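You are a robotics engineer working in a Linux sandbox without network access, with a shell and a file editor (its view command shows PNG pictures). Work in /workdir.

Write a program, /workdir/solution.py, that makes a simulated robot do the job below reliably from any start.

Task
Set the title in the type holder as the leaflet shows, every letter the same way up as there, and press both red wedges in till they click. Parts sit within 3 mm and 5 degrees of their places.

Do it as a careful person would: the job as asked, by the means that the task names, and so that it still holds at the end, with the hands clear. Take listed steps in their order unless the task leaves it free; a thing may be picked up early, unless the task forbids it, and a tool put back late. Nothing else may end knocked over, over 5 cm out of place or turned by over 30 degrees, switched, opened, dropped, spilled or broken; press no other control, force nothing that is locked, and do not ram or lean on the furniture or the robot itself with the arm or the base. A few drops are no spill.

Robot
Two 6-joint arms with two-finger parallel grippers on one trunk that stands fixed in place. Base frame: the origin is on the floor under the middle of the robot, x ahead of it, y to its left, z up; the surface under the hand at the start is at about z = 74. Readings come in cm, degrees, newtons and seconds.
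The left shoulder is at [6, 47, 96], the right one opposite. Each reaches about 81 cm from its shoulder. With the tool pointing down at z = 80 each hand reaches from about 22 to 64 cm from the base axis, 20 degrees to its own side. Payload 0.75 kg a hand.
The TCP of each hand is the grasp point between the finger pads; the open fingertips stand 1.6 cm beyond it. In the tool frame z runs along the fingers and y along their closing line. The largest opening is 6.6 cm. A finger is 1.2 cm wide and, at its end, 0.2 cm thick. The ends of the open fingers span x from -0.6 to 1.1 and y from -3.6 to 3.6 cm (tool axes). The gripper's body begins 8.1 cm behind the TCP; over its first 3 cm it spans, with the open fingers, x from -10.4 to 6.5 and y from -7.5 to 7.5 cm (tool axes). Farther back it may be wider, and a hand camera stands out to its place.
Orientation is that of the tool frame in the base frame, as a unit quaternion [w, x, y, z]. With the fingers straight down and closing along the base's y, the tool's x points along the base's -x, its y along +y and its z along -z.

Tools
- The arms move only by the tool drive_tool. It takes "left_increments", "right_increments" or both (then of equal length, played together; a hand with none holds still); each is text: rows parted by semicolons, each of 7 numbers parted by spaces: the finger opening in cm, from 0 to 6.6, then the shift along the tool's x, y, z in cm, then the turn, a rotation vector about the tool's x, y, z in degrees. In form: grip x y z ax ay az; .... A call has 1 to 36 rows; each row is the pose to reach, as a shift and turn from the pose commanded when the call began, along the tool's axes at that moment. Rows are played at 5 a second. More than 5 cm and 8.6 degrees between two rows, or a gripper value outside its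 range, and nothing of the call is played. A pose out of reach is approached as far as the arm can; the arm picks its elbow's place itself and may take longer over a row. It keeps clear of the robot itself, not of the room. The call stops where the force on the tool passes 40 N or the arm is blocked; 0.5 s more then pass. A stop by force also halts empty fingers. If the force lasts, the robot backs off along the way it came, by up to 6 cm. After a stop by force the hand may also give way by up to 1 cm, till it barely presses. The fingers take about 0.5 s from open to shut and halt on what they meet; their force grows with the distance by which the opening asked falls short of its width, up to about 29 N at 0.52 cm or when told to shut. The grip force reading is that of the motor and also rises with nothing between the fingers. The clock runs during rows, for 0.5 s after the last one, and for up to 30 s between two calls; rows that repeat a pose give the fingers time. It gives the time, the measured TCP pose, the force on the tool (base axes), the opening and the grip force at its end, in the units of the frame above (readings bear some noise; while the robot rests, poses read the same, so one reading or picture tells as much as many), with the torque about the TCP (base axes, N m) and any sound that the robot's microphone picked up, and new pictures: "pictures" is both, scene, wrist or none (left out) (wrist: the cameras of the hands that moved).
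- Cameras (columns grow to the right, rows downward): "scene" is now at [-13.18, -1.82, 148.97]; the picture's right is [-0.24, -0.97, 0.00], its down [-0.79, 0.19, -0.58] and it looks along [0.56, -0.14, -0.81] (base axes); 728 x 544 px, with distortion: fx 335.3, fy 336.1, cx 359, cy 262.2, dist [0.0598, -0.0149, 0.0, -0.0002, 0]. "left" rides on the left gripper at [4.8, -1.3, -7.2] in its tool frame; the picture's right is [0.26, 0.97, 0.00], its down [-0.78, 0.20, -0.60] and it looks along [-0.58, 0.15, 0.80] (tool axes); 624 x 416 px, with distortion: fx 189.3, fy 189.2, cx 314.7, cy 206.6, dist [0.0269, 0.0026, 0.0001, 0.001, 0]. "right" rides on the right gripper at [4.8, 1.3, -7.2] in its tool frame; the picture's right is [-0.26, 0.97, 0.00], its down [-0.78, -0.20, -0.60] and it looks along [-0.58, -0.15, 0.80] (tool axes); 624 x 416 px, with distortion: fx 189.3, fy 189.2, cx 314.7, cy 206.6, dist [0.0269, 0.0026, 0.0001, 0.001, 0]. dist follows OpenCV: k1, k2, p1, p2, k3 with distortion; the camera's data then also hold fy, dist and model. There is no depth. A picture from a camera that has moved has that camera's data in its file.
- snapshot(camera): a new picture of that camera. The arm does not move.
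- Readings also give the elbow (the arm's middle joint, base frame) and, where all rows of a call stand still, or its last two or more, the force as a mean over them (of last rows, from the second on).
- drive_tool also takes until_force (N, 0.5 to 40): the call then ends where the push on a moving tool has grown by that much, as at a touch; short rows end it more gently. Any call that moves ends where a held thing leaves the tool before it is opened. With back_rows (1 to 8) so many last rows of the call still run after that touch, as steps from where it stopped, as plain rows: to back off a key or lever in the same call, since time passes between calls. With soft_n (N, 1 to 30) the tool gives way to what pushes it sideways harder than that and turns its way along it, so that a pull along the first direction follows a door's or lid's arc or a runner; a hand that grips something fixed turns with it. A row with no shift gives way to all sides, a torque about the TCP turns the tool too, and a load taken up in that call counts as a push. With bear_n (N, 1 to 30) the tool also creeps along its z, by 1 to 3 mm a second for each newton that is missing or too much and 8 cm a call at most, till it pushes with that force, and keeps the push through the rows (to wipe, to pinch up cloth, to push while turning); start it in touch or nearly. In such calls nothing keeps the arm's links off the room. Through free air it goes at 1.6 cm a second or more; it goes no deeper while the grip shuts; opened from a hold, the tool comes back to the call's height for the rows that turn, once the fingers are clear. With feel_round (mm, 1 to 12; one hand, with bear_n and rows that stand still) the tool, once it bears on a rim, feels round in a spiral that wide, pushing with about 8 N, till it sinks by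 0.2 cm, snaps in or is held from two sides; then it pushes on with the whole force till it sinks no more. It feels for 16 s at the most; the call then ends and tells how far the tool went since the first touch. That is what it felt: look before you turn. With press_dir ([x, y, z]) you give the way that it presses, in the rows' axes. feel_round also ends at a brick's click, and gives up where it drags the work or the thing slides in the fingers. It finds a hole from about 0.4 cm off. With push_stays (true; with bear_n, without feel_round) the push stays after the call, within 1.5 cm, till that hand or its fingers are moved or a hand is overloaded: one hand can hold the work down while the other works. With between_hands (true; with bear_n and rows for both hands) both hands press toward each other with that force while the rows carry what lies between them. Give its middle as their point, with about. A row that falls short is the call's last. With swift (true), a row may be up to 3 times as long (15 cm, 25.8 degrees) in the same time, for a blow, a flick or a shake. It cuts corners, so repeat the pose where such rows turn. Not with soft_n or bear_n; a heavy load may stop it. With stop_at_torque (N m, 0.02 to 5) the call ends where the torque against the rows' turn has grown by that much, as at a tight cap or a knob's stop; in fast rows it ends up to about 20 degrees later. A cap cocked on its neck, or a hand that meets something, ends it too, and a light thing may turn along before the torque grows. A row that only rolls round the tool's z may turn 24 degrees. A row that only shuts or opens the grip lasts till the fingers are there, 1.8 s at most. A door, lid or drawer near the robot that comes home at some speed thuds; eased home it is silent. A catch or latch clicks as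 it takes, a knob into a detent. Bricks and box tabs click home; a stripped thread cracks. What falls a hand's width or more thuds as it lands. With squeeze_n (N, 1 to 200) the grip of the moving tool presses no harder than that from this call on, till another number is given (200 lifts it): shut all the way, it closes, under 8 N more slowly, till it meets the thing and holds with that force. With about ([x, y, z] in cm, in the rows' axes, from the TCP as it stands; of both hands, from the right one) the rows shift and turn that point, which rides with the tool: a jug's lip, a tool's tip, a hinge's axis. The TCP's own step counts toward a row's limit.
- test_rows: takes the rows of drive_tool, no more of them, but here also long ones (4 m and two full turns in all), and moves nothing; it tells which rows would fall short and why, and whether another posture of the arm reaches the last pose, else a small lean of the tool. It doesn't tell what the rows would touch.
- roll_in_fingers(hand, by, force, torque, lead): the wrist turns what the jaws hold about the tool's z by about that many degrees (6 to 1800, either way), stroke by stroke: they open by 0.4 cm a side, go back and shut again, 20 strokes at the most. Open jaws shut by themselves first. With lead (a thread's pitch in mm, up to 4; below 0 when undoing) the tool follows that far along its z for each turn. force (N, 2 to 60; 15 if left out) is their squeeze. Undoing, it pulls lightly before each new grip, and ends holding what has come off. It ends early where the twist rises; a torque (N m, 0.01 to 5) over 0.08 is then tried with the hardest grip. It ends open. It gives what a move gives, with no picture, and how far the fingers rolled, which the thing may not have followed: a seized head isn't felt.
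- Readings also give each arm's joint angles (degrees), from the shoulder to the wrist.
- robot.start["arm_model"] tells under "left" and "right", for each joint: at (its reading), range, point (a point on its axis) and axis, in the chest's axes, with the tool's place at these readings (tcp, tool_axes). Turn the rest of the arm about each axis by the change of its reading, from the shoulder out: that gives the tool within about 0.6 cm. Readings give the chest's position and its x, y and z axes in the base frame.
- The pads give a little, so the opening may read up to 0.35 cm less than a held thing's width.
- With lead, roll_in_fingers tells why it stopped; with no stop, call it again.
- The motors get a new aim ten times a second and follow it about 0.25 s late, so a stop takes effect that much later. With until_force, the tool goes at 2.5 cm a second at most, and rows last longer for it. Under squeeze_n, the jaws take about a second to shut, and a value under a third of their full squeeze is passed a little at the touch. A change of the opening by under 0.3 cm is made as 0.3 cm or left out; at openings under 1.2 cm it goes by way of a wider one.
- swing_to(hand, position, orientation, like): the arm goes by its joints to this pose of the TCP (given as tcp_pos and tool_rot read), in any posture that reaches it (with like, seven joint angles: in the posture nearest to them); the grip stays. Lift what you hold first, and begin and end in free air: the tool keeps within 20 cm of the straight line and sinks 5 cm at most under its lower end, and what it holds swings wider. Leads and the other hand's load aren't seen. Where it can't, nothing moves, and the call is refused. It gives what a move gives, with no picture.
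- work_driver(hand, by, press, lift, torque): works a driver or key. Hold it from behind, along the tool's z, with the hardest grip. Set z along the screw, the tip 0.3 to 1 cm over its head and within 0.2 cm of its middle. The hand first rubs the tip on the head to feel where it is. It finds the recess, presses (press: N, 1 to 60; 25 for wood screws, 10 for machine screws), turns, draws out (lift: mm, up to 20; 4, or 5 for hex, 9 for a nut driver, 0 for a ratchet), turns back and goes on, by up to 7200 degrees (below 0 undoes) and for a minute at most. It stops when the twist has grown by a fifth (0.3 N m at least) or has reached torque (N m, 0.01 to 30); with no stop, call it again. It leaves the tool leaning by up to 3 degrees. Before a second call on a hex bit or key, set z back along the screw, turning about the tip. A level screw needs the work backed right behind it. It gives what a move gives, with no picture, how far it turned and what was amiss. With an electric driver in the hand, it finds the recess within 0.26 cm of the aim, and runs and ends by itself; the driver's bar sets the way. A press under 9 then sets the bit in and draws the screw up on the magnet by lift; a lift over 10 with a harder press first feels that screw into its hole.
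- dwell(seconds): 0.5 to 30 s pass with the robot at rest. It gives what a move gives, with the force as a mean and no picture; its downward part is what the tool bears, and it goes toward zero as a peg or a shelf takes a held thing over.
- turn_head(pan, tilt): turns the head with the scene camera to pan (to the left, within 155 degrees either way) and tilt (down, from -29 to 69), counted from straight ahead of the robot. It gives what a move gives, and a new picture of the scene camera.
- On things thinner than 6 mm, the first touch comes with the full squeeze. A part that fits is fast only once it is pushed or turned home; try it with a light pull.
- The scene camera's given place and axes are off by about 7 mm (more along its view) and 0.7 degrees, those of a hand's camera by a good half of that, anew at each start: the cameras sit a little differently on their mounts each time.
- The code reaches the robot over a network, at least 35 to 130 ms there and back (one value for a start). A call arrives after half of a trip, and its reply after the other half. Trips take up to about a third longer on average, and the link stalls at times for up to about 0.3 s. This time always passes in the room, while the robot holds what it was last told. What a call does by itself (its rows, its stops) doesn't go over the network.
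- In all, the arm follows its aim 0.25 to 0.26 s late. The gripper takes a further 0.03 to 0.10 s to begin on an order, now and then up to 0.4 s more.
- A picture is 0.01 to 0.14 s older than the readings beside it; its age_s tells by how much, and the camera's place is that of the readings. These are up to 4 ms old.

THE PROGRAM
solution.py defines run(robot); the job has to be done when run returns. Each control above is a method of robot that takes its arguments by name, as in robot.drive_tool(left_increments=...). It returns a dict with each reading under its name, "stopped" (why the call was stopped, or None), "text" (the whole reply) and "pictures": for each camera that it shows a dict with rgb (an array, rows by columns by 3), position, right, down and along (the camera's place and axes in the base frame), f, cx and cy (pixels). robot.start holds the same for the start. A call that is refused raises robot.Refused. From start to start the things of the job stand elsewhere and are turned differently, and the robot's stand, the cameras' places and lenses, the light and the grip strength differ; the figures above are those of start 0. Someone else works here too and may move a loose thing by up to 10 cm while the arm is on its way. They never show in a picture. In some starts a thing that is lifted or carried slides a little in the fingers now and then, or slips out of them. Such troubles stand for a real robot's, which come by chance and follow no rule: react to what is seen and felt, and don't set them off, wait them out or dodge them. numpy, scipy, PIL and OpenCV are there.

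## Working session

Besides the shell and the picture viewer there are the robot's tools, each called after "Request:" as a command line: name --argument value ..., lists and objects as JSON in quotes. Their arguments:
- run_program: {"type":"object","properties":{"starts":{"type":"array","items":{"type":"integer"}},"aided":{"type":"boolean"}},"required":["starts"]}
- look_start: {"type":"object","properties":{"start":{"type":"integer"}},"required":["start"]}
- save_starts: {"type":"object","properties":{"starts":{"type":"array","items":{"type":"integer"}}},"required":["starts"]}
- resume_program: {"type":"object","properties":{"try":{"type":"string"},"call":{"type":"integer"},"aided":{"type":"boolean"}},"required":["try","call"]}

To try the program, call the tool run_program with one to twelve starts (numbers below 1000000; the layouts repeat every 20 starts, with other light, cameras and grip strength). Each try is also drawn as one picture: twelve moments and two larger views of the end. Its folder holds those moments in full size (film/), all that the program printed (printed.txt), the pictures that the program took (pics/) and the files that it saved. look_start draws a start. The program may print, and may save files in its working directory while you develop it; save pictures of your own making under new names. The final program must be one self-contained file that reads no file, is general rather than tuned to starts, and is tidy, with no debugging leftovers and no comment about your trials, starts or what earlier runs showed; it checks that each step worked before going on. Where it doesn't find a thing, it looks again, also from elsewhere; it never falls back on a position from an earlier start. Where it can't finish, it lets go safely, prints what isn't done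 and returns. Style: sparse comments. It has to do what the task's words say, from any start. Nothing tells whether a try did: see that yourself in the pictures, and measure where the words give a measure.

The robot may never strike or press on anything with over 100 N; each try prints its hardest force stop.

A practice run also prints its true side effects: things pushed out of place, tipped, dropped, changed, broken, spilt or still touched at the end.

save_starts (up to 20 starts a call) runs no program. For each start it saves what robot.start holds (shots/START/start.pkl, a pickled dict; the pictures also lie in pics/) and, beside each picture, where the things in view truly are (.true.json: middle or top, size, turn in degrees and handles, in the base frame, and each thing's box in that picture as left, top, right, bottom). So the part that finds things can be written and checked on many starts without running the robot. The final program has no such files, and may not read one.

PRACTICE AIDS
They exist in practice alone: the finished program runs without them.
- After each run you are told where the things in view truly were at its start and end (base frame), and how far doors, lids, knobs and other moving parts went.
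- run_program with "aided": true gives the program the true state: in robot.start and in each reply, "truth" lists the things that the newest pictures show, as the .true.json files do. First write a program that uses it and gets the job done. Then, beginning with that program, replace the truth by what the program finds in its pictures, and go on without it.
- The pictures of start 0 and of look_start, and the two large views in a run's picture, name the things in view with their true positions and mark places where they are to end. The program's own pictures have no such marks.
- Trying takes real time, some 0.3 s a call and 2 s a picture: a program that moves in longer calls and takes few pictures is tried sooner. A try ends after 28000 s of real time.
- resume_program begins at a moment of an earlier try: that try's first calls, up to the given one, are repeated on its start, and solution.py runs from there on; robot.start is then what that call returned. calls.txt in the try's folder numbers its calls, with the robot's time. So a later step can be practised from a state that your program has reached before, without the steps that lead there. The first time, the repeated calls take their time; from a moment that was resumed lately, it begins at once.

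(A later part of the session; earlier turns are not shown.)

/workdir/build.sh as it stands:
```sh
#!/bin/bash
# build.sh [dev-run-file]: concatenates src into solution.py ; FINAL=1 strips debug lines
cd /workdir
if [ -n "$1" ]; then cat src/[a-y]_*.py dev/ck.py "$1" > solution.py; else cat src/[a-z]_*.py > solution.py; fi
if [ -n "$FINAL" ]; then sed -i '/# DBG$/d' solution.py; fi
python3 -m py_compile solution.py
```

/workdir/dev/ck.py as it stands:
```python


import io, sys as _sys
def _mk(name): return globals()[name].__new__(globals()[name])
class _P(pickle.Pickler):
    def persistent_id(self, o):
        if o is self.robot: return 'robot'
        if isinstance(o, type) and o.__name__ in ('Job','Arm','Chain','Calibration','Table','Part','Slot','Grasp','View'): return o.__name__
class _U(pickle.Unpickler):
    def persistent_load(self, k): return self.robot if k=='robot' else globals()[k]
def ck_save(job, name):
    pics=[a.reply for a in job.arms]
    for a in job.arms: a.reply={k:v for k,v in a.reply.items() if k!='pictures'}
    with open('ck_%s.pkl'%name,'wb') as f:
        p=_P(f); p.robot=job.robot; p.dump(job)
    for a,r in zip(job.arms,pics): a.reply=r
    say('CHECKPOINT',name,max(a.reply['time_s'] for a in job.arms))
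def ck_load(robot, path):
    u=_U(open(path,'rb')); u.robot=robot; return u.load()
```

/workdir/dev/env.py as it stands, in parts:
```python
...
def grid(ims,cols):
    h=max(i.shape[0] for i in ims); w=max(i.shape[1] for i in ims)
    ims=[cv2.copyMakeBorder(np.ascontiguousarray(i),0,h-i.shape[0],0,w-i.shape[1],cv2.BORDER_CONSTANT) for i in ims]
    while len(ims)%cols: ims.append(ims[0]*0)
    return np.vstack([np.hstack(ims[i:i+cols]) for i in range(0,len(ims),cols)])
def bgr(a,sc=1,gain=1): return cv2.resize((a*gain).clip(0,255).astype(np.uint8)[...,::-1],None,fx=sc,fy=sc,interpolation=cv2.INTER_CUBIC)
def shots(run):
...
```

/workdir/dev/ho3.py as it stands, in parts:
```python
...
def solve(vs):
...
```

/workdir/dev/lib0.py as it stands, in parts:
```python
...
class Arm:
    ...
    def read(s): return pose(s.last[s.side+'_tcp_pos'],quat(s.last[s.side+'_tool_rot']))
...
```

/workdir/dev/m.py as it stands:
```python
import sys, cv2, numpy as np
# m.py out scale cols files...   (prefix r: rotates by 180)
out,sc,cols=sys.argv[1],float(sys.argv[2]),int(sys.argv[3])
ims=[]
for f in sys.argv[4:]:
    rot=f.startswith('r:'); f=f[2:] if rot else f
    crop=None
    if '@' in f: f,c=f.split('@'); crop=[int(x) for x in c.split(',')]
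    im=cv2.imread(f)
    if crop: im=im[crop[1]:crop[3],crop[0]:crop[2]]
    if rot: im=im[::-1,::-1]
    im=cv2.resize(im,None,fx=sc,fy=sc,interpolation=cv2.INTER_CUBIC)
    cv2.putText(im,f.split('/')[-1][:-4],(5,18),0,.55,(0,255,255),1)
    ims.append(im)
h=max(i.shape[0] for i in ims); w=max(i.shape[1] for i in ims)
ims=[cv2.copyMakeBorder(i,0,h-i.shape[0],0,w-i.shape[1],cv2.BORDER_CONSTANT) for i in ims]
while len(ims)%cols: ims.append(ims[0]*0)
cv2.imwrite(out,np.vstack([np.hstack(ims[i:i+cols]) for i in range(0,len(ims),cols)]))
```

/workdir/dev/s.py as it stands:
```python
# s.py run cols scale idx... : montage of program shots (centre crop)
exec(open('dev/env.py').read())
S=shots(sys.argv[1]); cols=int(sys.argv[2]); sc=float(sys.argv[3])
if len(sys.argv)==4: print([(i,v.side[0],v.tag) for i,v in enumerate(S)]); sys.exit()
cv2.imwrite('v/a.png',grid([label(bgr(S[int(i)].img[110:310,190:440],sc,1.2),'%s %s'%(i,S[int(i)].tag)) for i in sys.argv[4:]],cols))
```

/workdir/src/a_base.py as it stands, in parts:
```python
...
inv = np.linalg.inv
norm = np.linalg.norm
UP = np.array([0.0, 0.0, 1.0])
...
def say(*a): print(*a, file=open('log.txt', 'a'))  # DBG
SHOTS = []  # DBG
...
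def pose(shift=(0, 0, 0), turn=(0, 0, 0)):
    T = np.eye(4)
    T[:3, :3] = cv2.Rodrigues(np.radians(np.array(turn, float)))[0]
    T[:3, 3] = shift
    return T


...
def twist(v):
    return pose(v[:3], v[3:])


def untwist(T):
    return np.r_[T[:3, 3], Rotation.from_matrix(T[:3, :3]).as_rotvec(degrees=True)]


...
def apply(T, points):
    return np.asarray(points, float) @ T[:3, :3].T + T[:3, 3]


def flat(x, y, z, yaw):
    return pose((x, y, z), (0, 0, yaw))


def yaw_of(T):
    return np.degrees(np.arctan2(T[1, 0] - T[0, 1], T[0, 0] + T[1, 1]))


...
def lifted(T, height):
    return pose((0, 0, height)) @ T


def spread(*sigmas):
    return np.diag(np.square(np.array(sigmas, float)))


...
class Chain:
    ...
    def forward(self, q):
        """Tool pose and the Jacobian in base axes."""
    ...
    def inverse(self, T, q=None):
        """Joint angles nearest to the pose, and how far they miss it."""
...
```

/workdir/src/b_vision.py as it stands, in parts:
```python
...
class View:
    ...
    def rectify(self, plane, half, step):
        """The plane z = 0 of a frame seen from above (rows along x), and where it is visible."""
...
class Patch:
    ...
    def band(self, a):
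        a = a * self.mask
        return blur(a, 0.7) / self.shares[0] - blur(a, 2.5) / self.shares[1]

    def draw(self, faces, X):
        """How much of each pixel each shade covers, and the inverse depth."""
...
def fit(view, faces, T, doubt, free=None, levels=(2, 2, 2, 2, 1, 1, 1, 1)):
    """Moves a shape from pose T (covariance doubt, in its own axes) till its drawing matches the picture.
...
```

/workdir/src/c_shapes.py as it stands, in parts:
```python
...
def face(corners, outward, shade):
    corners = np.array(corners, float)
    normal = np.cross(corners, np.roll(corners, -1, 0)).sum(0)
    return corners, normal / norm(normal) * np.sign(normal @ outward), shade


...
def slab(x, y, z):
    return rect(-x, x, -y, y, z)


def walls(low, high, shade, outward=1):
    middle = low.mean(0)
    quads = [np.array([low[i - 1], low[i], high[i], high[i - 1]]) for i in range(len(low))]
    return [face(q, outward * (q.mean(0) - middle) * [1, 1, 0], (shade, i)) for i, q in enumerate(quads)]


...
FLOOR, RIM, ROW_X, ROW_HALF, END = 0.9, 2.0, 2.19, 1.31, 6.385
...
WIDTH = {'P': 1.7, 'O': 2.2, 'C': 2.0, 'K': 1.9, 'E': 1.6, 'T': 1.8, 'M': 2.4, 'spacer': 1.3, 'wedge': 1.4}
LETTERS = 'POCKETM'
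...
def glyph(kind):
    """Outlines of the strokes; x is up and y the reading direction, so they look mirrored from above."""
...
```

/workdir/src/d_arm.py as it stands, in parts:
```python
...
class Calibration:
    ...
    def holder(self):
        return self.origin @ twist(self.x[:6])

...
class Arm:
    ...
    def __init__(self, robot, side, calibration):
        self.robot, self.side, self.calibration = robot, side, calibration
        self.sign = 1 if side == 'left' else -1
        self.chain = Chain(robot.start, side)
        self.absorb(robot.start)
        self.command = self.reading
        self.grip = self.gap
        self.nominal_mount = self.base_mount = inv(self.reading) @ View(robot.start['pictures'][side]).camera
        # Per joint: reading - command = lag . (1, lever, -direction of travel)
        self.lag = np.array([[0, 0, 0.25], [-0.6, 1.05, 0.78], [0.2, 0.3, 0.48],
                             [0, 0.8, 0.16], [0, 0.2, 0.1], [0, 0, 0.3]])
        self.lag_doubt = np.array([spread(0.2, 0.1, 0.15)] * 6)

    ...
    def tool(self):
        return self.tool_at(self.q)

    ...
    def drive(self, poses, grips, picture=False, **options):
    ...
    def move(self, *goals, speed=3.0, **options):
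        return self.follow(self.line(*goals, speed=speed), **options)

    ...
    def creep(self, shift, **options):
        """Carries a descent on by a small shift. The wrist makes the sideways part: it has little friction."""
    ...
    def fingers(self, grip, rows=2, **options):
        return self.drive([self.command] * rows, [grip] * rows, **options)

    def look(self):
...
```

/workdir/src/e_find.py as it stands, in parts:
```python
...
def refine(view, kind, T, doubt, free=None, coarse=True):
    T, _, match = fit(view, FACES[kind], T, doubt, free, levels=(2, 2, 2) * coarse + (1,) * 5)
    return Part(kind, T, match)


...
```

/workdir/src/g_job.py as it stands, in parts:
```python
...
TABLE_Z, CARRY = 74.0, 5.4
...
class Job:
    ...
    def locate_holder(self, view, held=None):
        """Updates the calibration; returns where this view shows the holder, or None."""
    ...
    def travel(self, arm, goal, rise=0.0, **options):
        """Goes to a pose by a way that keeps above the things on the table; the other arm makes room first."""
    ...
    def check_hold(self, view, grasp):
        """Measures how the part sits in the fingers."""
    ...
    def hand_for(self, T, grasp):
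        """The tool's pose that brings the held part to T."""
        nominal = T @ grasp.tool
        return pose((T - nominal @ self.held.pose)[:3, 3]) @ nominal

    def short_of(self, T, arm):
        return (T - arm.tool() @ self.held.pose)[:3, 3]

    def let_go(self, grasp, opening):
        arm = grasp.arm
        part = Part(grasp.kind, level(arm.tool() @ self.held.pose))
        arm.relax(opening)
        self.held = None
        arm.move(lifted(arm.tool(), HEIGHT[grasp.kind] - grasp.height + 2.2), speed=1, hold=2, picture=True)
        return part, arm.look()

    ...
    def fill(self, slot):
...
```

```bash
cd /workdir; sed -i 's/self.grip = self.gap$/self.grip = min(self.gap, 6.6)/' src/d_arm.py
cat > dev/ex9.py <<'E'


KQ=np.array([2,4.3,4,.96,1.1,.25])
def bear(arm,dF,fix,**o):
    H=arm.calibration.holder()[:3,:3]
    J=arm.chain.forward(arm.q)[1]; dq=np.degrees(J[:3]).T/100@(H@dF)/KQ
    qc=arm.chain.inverse(arm.command,arm.q)[0]
    goal=arm.chain.forward(qc+dq)[0]
    here,length=arm.tool(),arm.chain.hand_length
    down,x,y=np.linalg.solve(np.c_[UP,here[:3,:2]],fix)
    turn=np.degrees(np.clip([-y,x,0],-.5,.5)/(length+2))
    goal=goal@pose((0,0,-length),turn)@pose((0,0,length))
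    step=untwist(inv(arm.command)@goal)
    return arm.drive([arm.command@twist(step*min(1,i/2)) for i in range(1,4)],[0]*3,**o)

def wedge_test(job, grasp, slot, turn):
    arm, spin = grasp.arm, flat(0, 0, 0, turn)
    arm.tag='wedge'
    edge=slot.before.part.pose[1,3]+WIDTH[slot.before.kind]/2
    entry = pose((slot.pose[0,3],max(edge,4.83)+.7+.15,FLOOR)) @ spin
    job.travel(arm, job.hand_for(lifted(entry, CARRY - FLOOR), grasp), hold=0)
    arm.move(job.hand_for(lifted(entry, 2.8), grasp), speed=1.2, hold=2, picture=True)
    view = arm.look(); holder=job.locate_holder(view, job.check_hold(view, grasp))
    entry = pose(apply(holder, entry[:3, 3]) - entry[:3, 3]) @ entry
    arm.move(job.hand_for(lifted(entry, 1.9), grasp), speed=0.7)
    arm.creep(job.short_of(lifted(entry, 1.45), arm))
    ck_save(job,'above%d'%(slot.pose[0,3]>0))
    LOG=[]
    def log(tag):
        r=arm.reply; F=np.array(r[arm.side+'_ft_force'])
        LOG.append(dict(cmd=arm.command,q=arm.q,F=F,M=r[arm.side+'_wrist_torque'],side=arm.side))
        extra=[l for l in r['text'].split('\n') if not l.startswith(('left','right','chest','head','time'))]
        say(tag,-job.short_of(slot.pose,arm),'F',F,'gap',arm.gap,extra); pickle.dump(LOG,open('press.pkl','wb'))
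        return extra
    for i in range(7):
        s=job.short_of(entry,arm); z=arm.tool()[2,3]
        arm.creep(np.array([s[0],s[1]-.15,-.3])); log('down')
        if z-arm.tool()[2,3]<.1: break
    arm.fingers(0,picture=True); arm.look()
    anchor=arm.tool()[:3,3]
    for i in range(16):
        fix=(anchor-arm.tool()[:3,3])*[1,1,0]
        ok=bear(arm,np.array([0,-.2,-2.5]),fix,picture=i%4==3)
        extra=log('press')
        if i%4==3: arm.look()
        if not ok or extra and 'click' in str(extra) or norm(fix)>.6: break
    job.let_go(grasp, grasp.span+0.9)
    say([ (t['name'],t['centre'],t['yaw']) for t in arm.reply['truth'] if 'wedge' in t['name']])

def run(robot):
    job=ck_load(robot,'/workdir/runs/010_start3/ck_rows.pkl')
    try:
        job.insert=None; del job.insert
        Job.insert=wedge_test
        for slot in job.slots:
            if slot.kind=='wedge': job.fill(slot)
    except Exception: say(traceback.format_exc()); print('crash')
    pickle.dump(SHOTS,open('shots.pkl','wb'))
E
./build.sh dev/ex9.py
```

```text
(no output)
```

Request:
resume_program --try "runs/010_start3" --call 250 --aided true

```text
start 3: the program ran to its end; ended at 593 s after 31 calls; force stops 1, the hardest at 41 N; side effects: none; picture: runs/011_start3/film.png
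truly, at the start (base frame, cm): brass letter middle [41.7, -27.6, 76.0], turned -73.0 degrees; brass letter middle [39.9, 14.6, 76.0], turned -75.0 degrees; brass letter middle [50.1, -18.7, 76.0], turned 15.0 degrees; brass letter middle [46.3, 9.8, 76.0], turned -84.0 degrees; brass letter middle [35.8, 7.7, 76.0], turned -79.0 degrees; brass letter middle [45.0, -20.3, 76.0], turned -70.0 degrees; type spacer middle [41.0, 8.7, 75.7], turned -165.0 degrees; brass letter middle [39.9, -21.8, 76.0], turned -71.0 degrees; brass letter middle [45.2, 15.7, 76.0], turned -79.0 degrees; brass letter middle [51.9, -24.4, 76.0], turned -68.0 degrees; brass letter middle [46.7, -26.0, 76.0], turned 19.0 degrees; type spacer middle [34.7, 13.6, 75.7], turned -79.0 degrees; locking wedge middle [50.3, 16.7, 76.4], turned -83.0 degrees; locking wedge middle [57.0, -22.9, 76.4], turned -73.0 degrees; type galley middle [43.1, 12.2, 74.4], turned -79.0 degrees; type galley middle [48.4, -22.4, 74.4], turned -73.0 degrees
truly, at the end (base frame, cm): brass letter middle [52.7, -9.5, 76.1], turned -90.0 degrees; brass letter middle [48.3, -1.6, 76.1], turned 90.0 degrees; brass letter middle [52.7, -5.5, 76.1], turned -90.0 degrees; brass letter middle [52.7, -3.5, 76.1], turned -90.0 degrees; brass letter middle [52.7, -1.8, 76.1], turned -90.0 degrees; brass letter middle [52.7, -0.1, 76.1], turned -90.0 degrees; type spacer middle [48.3, -9.7, 75.8], turned -90.0 degrees; brass letter middle [48.3, -7.9, 76.1], turned -90.0 degrees; brass letter middle [48.3, -5.9, 76.1], turned -90.0 degrees; brass letter middle [48.3, -3.9, 76.1], turned -90.0 degrees; brass letter middle [52.7, -7.6, 76.1], turned -90.0 degrees; type spacer middle [48.3, 0.2, 75.8], turned 90.0 degrees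; locking wedge middle [52.7, 1.7, 76.6], turned -90.0 degrees; locking wedge middle [57.0, -22.9, 76.4], turned -73.0 degrees; type galley middle [43.1, 12.2, 74.4], turned -79.0 degrees; guide block middle [53.0, -40.2, 78.3], turned 0.0 degrees
crash
```

```bash
cd /workdir; cut -c1-200 runs/011_start3/log.txt | grep -v '^   mv\|creep'; python3 dev/s.py 011 4 1.3 $(seq 1 7)
```

```text
PLAN 0.6 wedge(-0.4 20.8 0.73 8 q0.90) <left wedge yaw 90 lean 35> None 0
  seen [wedge(-0.4 20.8 0.96 7 q0.88)]
  gripped 2.08 33.5 [0.2  0.03 0.14]
  held [ 0.01 -0.02 -0.07  0.4   0.04 -0.17] vs nominal [ 0.01 -0.01 -0.21  0.4   0.04 -0.17] 0.94
  held [-0.01  0.29 -0.02  5.28 -0.01  0.09] vs nominal [ 0.    0.28 -0.24  5.68  0.03 -0.09] 0.46
  holder [-0.14  0.03 -0.46 -0.27  0.56  0.08] 0.65 11.7
CHECKPOINT above1 567.1
down [-0.07  0.12  0.65] F [-1.6  1.7  1.7] gap 2.08 []
down [-0.05  0.21  0.35] F [-4.5  4.2  3.3] gap 2.08 []
down [0.02 0.16 0.32] F [-6.7  8.9  7.4] gap 2.08 []
press [0.07 0.13 0.3 ] F [ 0.7  4.8 10.2] gap 2.08 []
press [0.05 0.15 0.3 ] F [-5.1  7.7 12.2] gap 2.08 []
press [0.   0.21 0.21] F [-6.2  7.6 14.5] gap 2.08 ['heard: snap']
press [-0.01  0.2   0.2 ] F [-4.1  7.2 16.4] gap 2.08 []
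press [-0.02  0.17  0.18] F [-8.5 10.9 18.4] gap 2.08 []
press [-0.01  0.17  0.18] F [-8.1  9.3 20.9] gap 2.08 []
press [0.   0.14 0.17] F [-3.5  9.4 25. ] gap 2.08 []
press [-0.01  0.15  0.17] F [-6.2  9.8 25.8] gap 2.08 []
press [0.   0.12 0.18] F [-2.1  9.  30.6] gap 2.08 []
press [-0.    0.12  0.17] F [-3.3 10.7 32.5] gap 2.08 []
press [-0.02  0.12  0.17] F [-11.4  14.7  32.1] gap 2.08 []
press [-0.01  0.11  0.16] F [-4.9 10.5 38. ] gap 2.08 []
press [-0.01  0.09  0.02] F [-3.8  9.5 38.4] gap 2.08 []
   !! stopped in row 3 (left hand): the force on the tool passed its limit at 41 N (the readings are from after the stop); the commanded pose is now the measured one ['stopped in row 3 (left hand): th
press [-0.04  0.1   0.04] F [-1.1  0.4  2.3] gap 2.08 ['stops so far: 1, the hardest at 41 N', 'stopped in row 3 (left hand): the force on the tool passed its limit at 41 N (the readings are from afte
[('locking wedge', [52.7, 1.7, 76.6], -90.0), ('locking wedge', [57.0, -22.9, 76.4], -73.0)]
Traceback (most recent call last):
  File "solution.py", line 1329, in run
    if slot.kind=='wedge': job.fill(slot)
                           ~~~~~~~~^^^^^^
  File "solution.py", line 1245, in fill
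    part, grasp, stop, turn = self.plan(slot)
                              ~~~~~~~~~^^^^^^
  File "solution.py", line 1117, in plan
    raise Trouble('no %s is in reach' % slot.kind)
<run_path>.Trouble: no wedge is in reach
```

View /workdir/v/a.png

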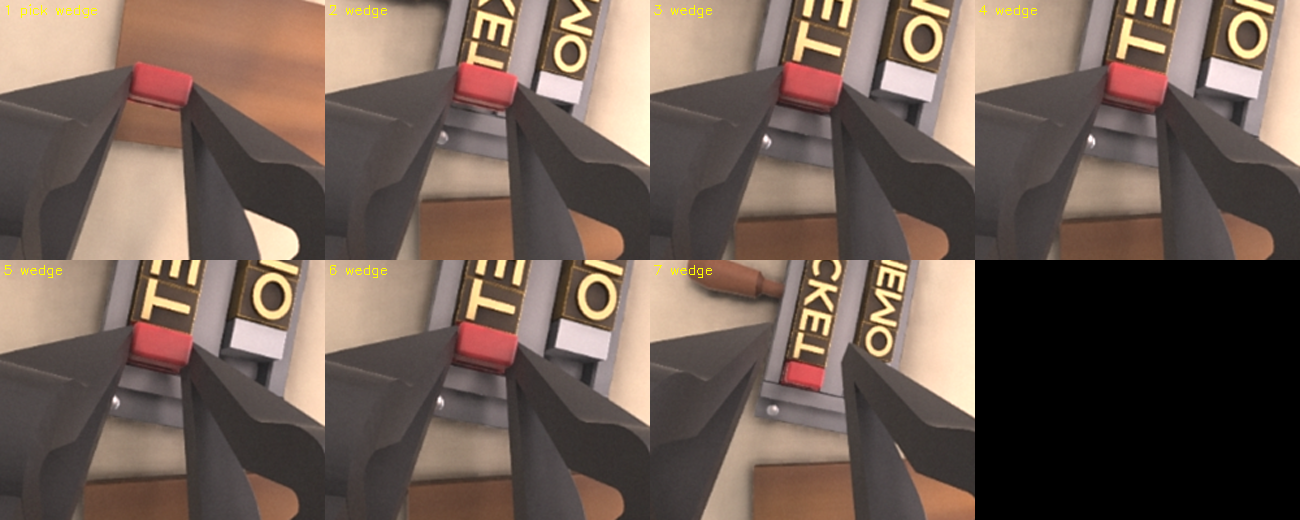

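```bash
cd /workdir
cat > dev/gl1.py <<'E'
exec(open('dev/env.py').read())
def kind_of(t): return 'wedge' if 'wedge' in t['name'] else 'spacer' if 'spacer' in t['name'] else {v:k for k,v in WIDTH.items()}[t['size'][0]]
def things(v): return [(kind_of(t),flat(t['centre'][0]-50.5,t['centre'][1]+4,t['centre'][2]-74-t['size'][2]/2,t['yaw']+90)) for t in v.reply.get('truth',[]) if any(w in t['name'] for w in('letter','spacer','wedge'))]
if __name__=='__main__':
  acc={k:[] for k in LETTERS}
  for run in ('008','009','010_start3'):
    for v in shots(run):
        if v.side=='scene' or not v.tag.startswith('pick'): continue
        for k,T in things(v):
            if k in LETTERS and norm((T-v.camera)[:2,3])<3.5:
                p=refine(v,k,T,spread(.3,.3,.4,1.5,1.5,2))
                if p.score>.7:
                    img,seen=v.rectify(p.pose@pose((0,0,2.2)),(1.5,1.45),.0125); d=v.camera[2,3]-p.pose[2,3]-2.3
                    acc[k].append((img/img[seen>0].mean()*100,seen/d**3)); print(k,'%.1f'%d,(p.pose-T)[:3,3],end=' | ')
  ims=[]
  for k in LETTERS:
    a=sum(i*s[...,None] for i,s in acc[k])/(sum(s for i,s in acc[k])[...,None]+1e-9); im=bgr(a,1.25,1.1).copy()
    for P in glyph(k)+[slab(1.25,WIDTH[k]/2,0)[:,:2]]: cv2.polylines(im,[np.round(((P[:,::-1]+[1.45,1.5])/.01+.125)*16).astype(np.int32)],True,(255,0,0),1,cv2.LINE_AA,4)
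    ims.append(im[::-1,::-1])
  cv2.imwrite('v/a.png',grid(ims,4))
E
OMP_NUM_THREADS=1 python3 dev/gl1.py
```

```text
P 12.2 [ 0.01  0.06 -0.05] | P 9.0 [-0.12  0.06 -0.09] | O 11.7 [-0.04  0.03  0.02] | O 8.9 [ 0.04 -0.    0.14] | C 12.2 [0.12 0.06 0.32] | C 9.0 [0.18 0.06 0.22] | K 12.4 [-0.27  0.2  -0.48] | K 12.7 [-0.09  0.21  0.02] | P 12.2 [ 0.1   0.03 -0.17] | P 9.0 [ 0.04  0.01 -0.08] | O 13.6 [ 0.07 -0.    0.06] | O 11.9 [ 0.06  0.09 -0.15] | O 9.0 [ 0.01 -0.06 -0.04] | C 12.2 [0.12 0.03 0.11] | C 9.0 [0.26 0.01 0.11] | K 11.9 [-0.35  0.18 -0.39] | K 8.3 [-0.3   0.29 -0.16] | K 12.0 [-0.06 -0.11  0.14] | K 8.6 [-0.02 -0.12  0.18] | T 12.0 [ 0.14  0.03 -0.  ] | T 8.8 [ 0.2  -0.01  0.04] | P 12.6 [ 0.15 -0.01 -0.15] | P 9.5 [ 0.24 -0.09 -0.06] | O 12.5 [ 0.14  0.03 -0.  ] | O 9.3 [0.2  0.01 0.1 ] | C 12.8 [ 0.18 -0.    0.09] | C 8.8 [0.09 0.01 0.1 ] | K 12.2 [-0.25  0.05 -0.38] | K 9.0 [-0.22  0.14 -0.2 ] | K 12.4 [-0.06 -0.3  -0.11] | E 12.7 [-0.08 -0.26 -0.33] | E 9.6 [-0.08 -0.25 -0.3 ] | T 12.6 [ 0.08 -0.1  -0.13] | T 9.4 [ 0.09 -0.11 -0.03] | T 12.0 [ 0.07 -0.22  0.28] | T 9.5 [ 0.09 -0.22  0.32] | M 12.0 [ 0.03 -0.04  0.15] | M 9.3 [ 0.11 -0.13  0.26] | M 12.3 [0.09 0.09 0.11] | M 9.2 [0.06 0.16 0.24] | 
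```

View /workdir/v/a.png

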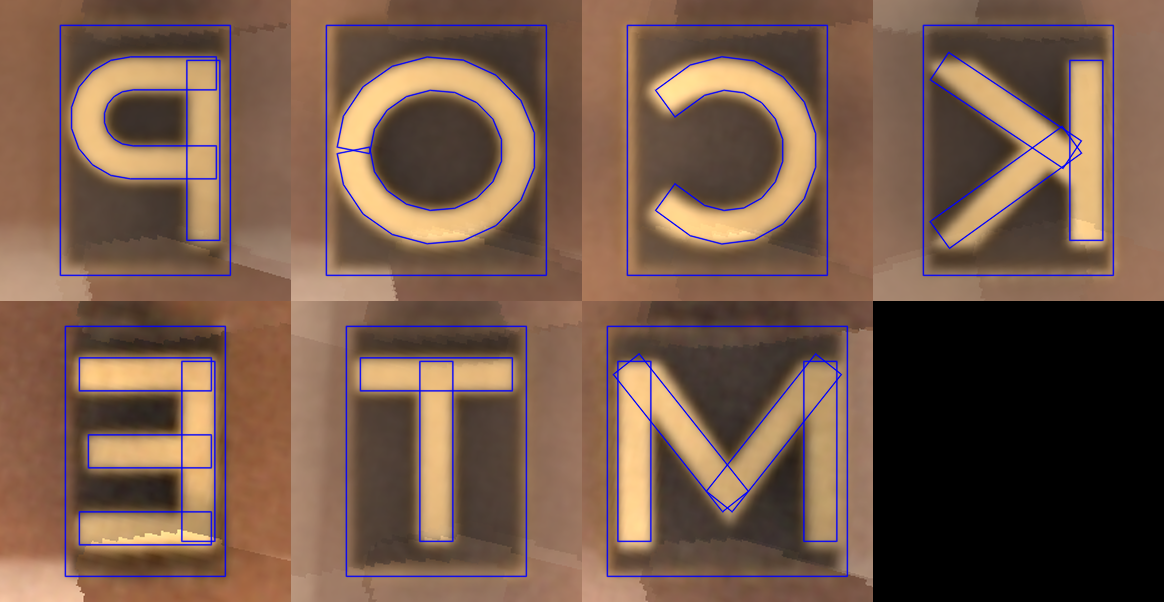

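```bash
cd /workdir; cat > dev/sh2.py <<'E'
exec(open('dev/gl1.py').read().split("if __name__")[0])
def arc(x,y,rx,ry,a0,a1,n):
    t=np.radians(np.linspace(a0,a1,n)); return np.c_[x+rx*np.sin(t),y+ry*np.cos(t)]
def ribbon(line,half,cap):
    line=np.array(line,float); d=np.diff(line,axis=0); d/=norm(d,axis=1,keepdims=True)
    line[0]-=cap*d[0]; line[-1]+=cap*d[-1]
    n=(np.vstack([d[:1],d])+np.vstack([d,d[-1:]]))[:,::-1]*[1,-1]; n*=2*half/(n*n).sum(1,keepdims=True)
    return np.vstack([line+n,(line-n)[::-1]])
L0=dict(m=.27,b=.77,hw=.165,cap=.165,dc=.1,body=2.11,fl=2.17,r=.445,rx=.445,ca=45,cc=.13,k1=-.05,k2=0.1,k3=.3,em=.09,mv=-.4,rim=.055,grow=0.03,oa=0,ob=0)
def letter(kind,m,b,hw,cap,dc,body,fl,r,rx,ca,cc,k1,k2,k3,em,mv,rim,grow,oa,ob):
    w=WIDTH[kind]/2; a=w-m; D=1.25; stem=([(-b,-a),(b,-a)],cap)
    S={'P':[stem,([(b,-a),*arc(b-r,a-rx,r,rx,90,-90,9),(b-2*r,-a)],0)],'O':[(arc(0,0,b+ob,a+oa,0,360,17),0.03)],'C':[(arc(0,0,b+ob,a+oa,ca,360-ca,13),cc)],
       'K':[stem,([(k1,-a),(b,a)],dc),([(k2,-a+k3),(-b,a)],dc)],'E':[stem,([(b,-a),(b,a)],cap),([(-b,-a),(-b,a)],cap),([(0,-a),(0,a-em)],cap)],
       'T':[([(b,-a),(b,a)],cap),([(b,0),(-b,0)],cap)],'M':[stem,([(-b,a),(b,a)],cap),([(b,-a),(mv,0)],dc),([(b,a),(mv,0)],dc)]}[kind]
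    F=walls(slab(D,w,0),slab(D,w,body),'side')+[face(slab(D+grow,w+grow,body),UP,'rim'),face(slab(D-rim,w-rim,body),UP,'top')]
    for z,sh in ((fl,'flank'),(2.3,'glyph')):
        for line,c in S:
            R=ribbon(line,hw,c); F.append(face(np.c_[R,np.full(len(R),z)],UP,sh))
    return F
if __name__=='__main__':
  O=[]
  for run in sys.argv[1:]:
    for v in shots(run):
        if v.side=='scene' or not (v.tag.startswith(('pick','survey'))): continue
        for k,T in things(v):
            held=T[2,3]>1.5
            if k in LETTERS and norm((T-v.camera)[:2,3])<7 and not abs(T[0,3])+abs(T[1,3])*.5<6:
                if not held: T[2,3]=.8 if T[2,3]>.4 else 0
                p=refine(v,k,T,spread(.3,.3,.4,2,2,2))
                if p.score>.7 and fit.last[0].mask.mean()>.6: O.append([v,k,p.pose,T,held])
  print(len(O)); p=dict(L0); f=letter
  keys=list(p); sc=np.array([50. if k=='ca' else 1 for k in keys])
  for it in range(5):
        A=np.eye(len(keys))*400; g=np.zeros(len(keys)); Q=[]; Z={k:[] for k in LETTERS}
        for o in O:
            v,k,T,t,held=o; T0=flat(*T[:2,3],t[2,3],yaw_of(T)); doubt=spread(.3,.3,.2,*((3,1) if held else (.7,.7)),3)
            T,H,q=fit(v,f(k,**p),T0,doubt,levels=(1,1,1,1)); o[2]=T; Q.append(q); Z[k].append(T[2,3]-t[2,3])
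            patch,drawn,rest,c,use,weight,energy,a,solver,J,X=fit.last; ks=patch.keys
            def pic(pp):
                cv=patch.draw(f(k,**pp),X)[0]; return patch.band(cv@np.array([c[ks.index(q)] if q in ks else c[0] for q in patch.keys],np.float32))[use]
            E=np.stack([(pic({**p,n:p[n]+.03*s})-pic({**p,n:p[n]-.03*s}))/.06 for n,s in zip(keys,sc)],2).reshape(len(a),-1)
            E=(E-a@(solver@E)).reshape(-1,len(keys)); Jf=np.c_[J,E]; Jw=Jf.T*np.repeat((weight/energy)[use],3)*.3; Hf=Jw@Jf; gf=Jw@rest[use].ravel()
            gf[:6]+=inv(doubt)@untwist(inv(X)@inv(v.camera)@T0); K=Hf[6:,:6]@inv(Hf[:6,:6]+inv(doubt)); A+=Hf[6:,6:]-K@Hf[:6,6:]; g+=gf[6:]-K@gf[:6]
        d=np.linalg.solve(A,g)*sc
        for n,dd in zip(keys,d): p[n]=round(float(p[n]+dd),3)
        print(np.percentile(Q,[10,50,90]),{k:'%.2f+-%.2f'%(np.mean(z),np.std(z)) for k,z in Z.items()})
  print(p)
E
OMP_NUM_THREADS=1 python3 dev/sh2.py 008 009 010_start3
```

```text
97
[0.77 0.86 0.94] {'P': '-0.04+-0.07', 'O': '-0.01+-0.11', 'C': '0.17+-0.15', 'K': '-0.16+-0.22', 'E': '-0.42+-0.12', 'T': '-0.04+-0.13', 'M': '0.01+-0.12'}
[0.68 0.87 0.95] {'P': '0.08+-0.07', 'O': '-0.04+-0.11', 'C': '0.20+-0.13', 'K': '-0.10+-0.15', 'E': '-0.36+-0.14', 'T': '0.10+-0.19', 'M': '0.15+-0.13'}
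[0.72 0.87 0.95] {'P': '0.10+-0.08', 'O': '-0.04+-0.11', 'C': '0.19+-0.14', 'K': '-0.05+-0.15', 'E': '-0.35+-0.15', 'T': '0.12+-0.11', 'M': '0.18+-0.15'}
[0.71 0.87 0.95] {'P': '0.12+-0.09', 'O': '-0.04+-0.11', 'C': '0.18+-0.14', 'K': '-0.03+-0.18', 'E': '-0.36+-0.13', 'T': '0.14+-0.11', 'M': '0.19+-0.12'}
[0.69 0.87 0.95] {'P': '0.11+-0.08', 'O': '-0.05+-0.12', 'C': '0.18+-0.13', 'K': '-0.05+-0.15', 'E': '-0.32+-0.12', 'T': '0.14+-0.11', 'M': '0.22+-0.09'}
{'m': 0.286, 'b': 0.767, 'hw': 0.164, 'cap': 0.145, 'dc': 0.117, 'body': 2.041, 'fl': 2.213, 'r': 0.439, 'rx': 0.407, 'ca': 53.4, 'cc': 0.235, 'k1': -0.153, 'k2': 0.03, 'k3': 0.303, 'em': 0.095, 'mv': -0.372, 'rim': 0.052, 'grow': 0.004, 'oa': 0.028, 'ob': -0.005}
```

```bash
cd /workdir; ls v/ runs; ls runs/002*/pics | head -30; ls runs/001*/pics | head
```

```text
runs:
002_start0
003_start0
003_start5
004_start0
004_start12
004_start3
004_start5
004_start8
004_start9
005_start0
006_start0
007_start0
008_start0
009_start0
010_start1
010_start3
011_start3

v/:
a.png
b.png
g0.png
g12.png
g16.png
g4.png
g8.png
000_left.json
000_left.png
000_right.json
000_right.png
000_scene.json
000_scene.png
002_right.json
002_right.png
004_right.json
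004_right.png
005_right.json
005_right.png
006_right.json
006_right.png
008_right.json
008_right.png
009_right.json
009_right.png
010_right.json
010_right.png
012_right.json
012_right.png
013_right.json
013_right.png
014_right.json
014_right.png
015_right.json
015_right.png
017_right.json
017_right.pngls: cannot access 'runs/001*/pics': No such file or directory
```

```bash
cd /workdir; python3 dev/m.py v/a.png 0.3 6 $(ls runs/002*/pics/*right.png | head -18)
```

```text
(no output)
```

View /workdir/v/a.png

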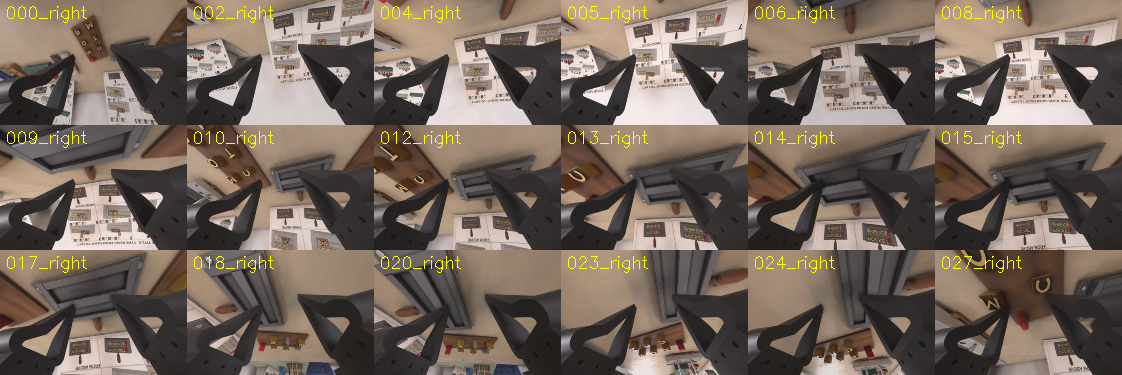

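```bash
cd /workdir; python3 dev/m.py v/a.png 1.9 2 r:runs/002_start0/pics/005_right.png@200,0,560,330 r:runs/002_start0/pics/008_right.png@160,70,520,400
```

```text
(no output)
```

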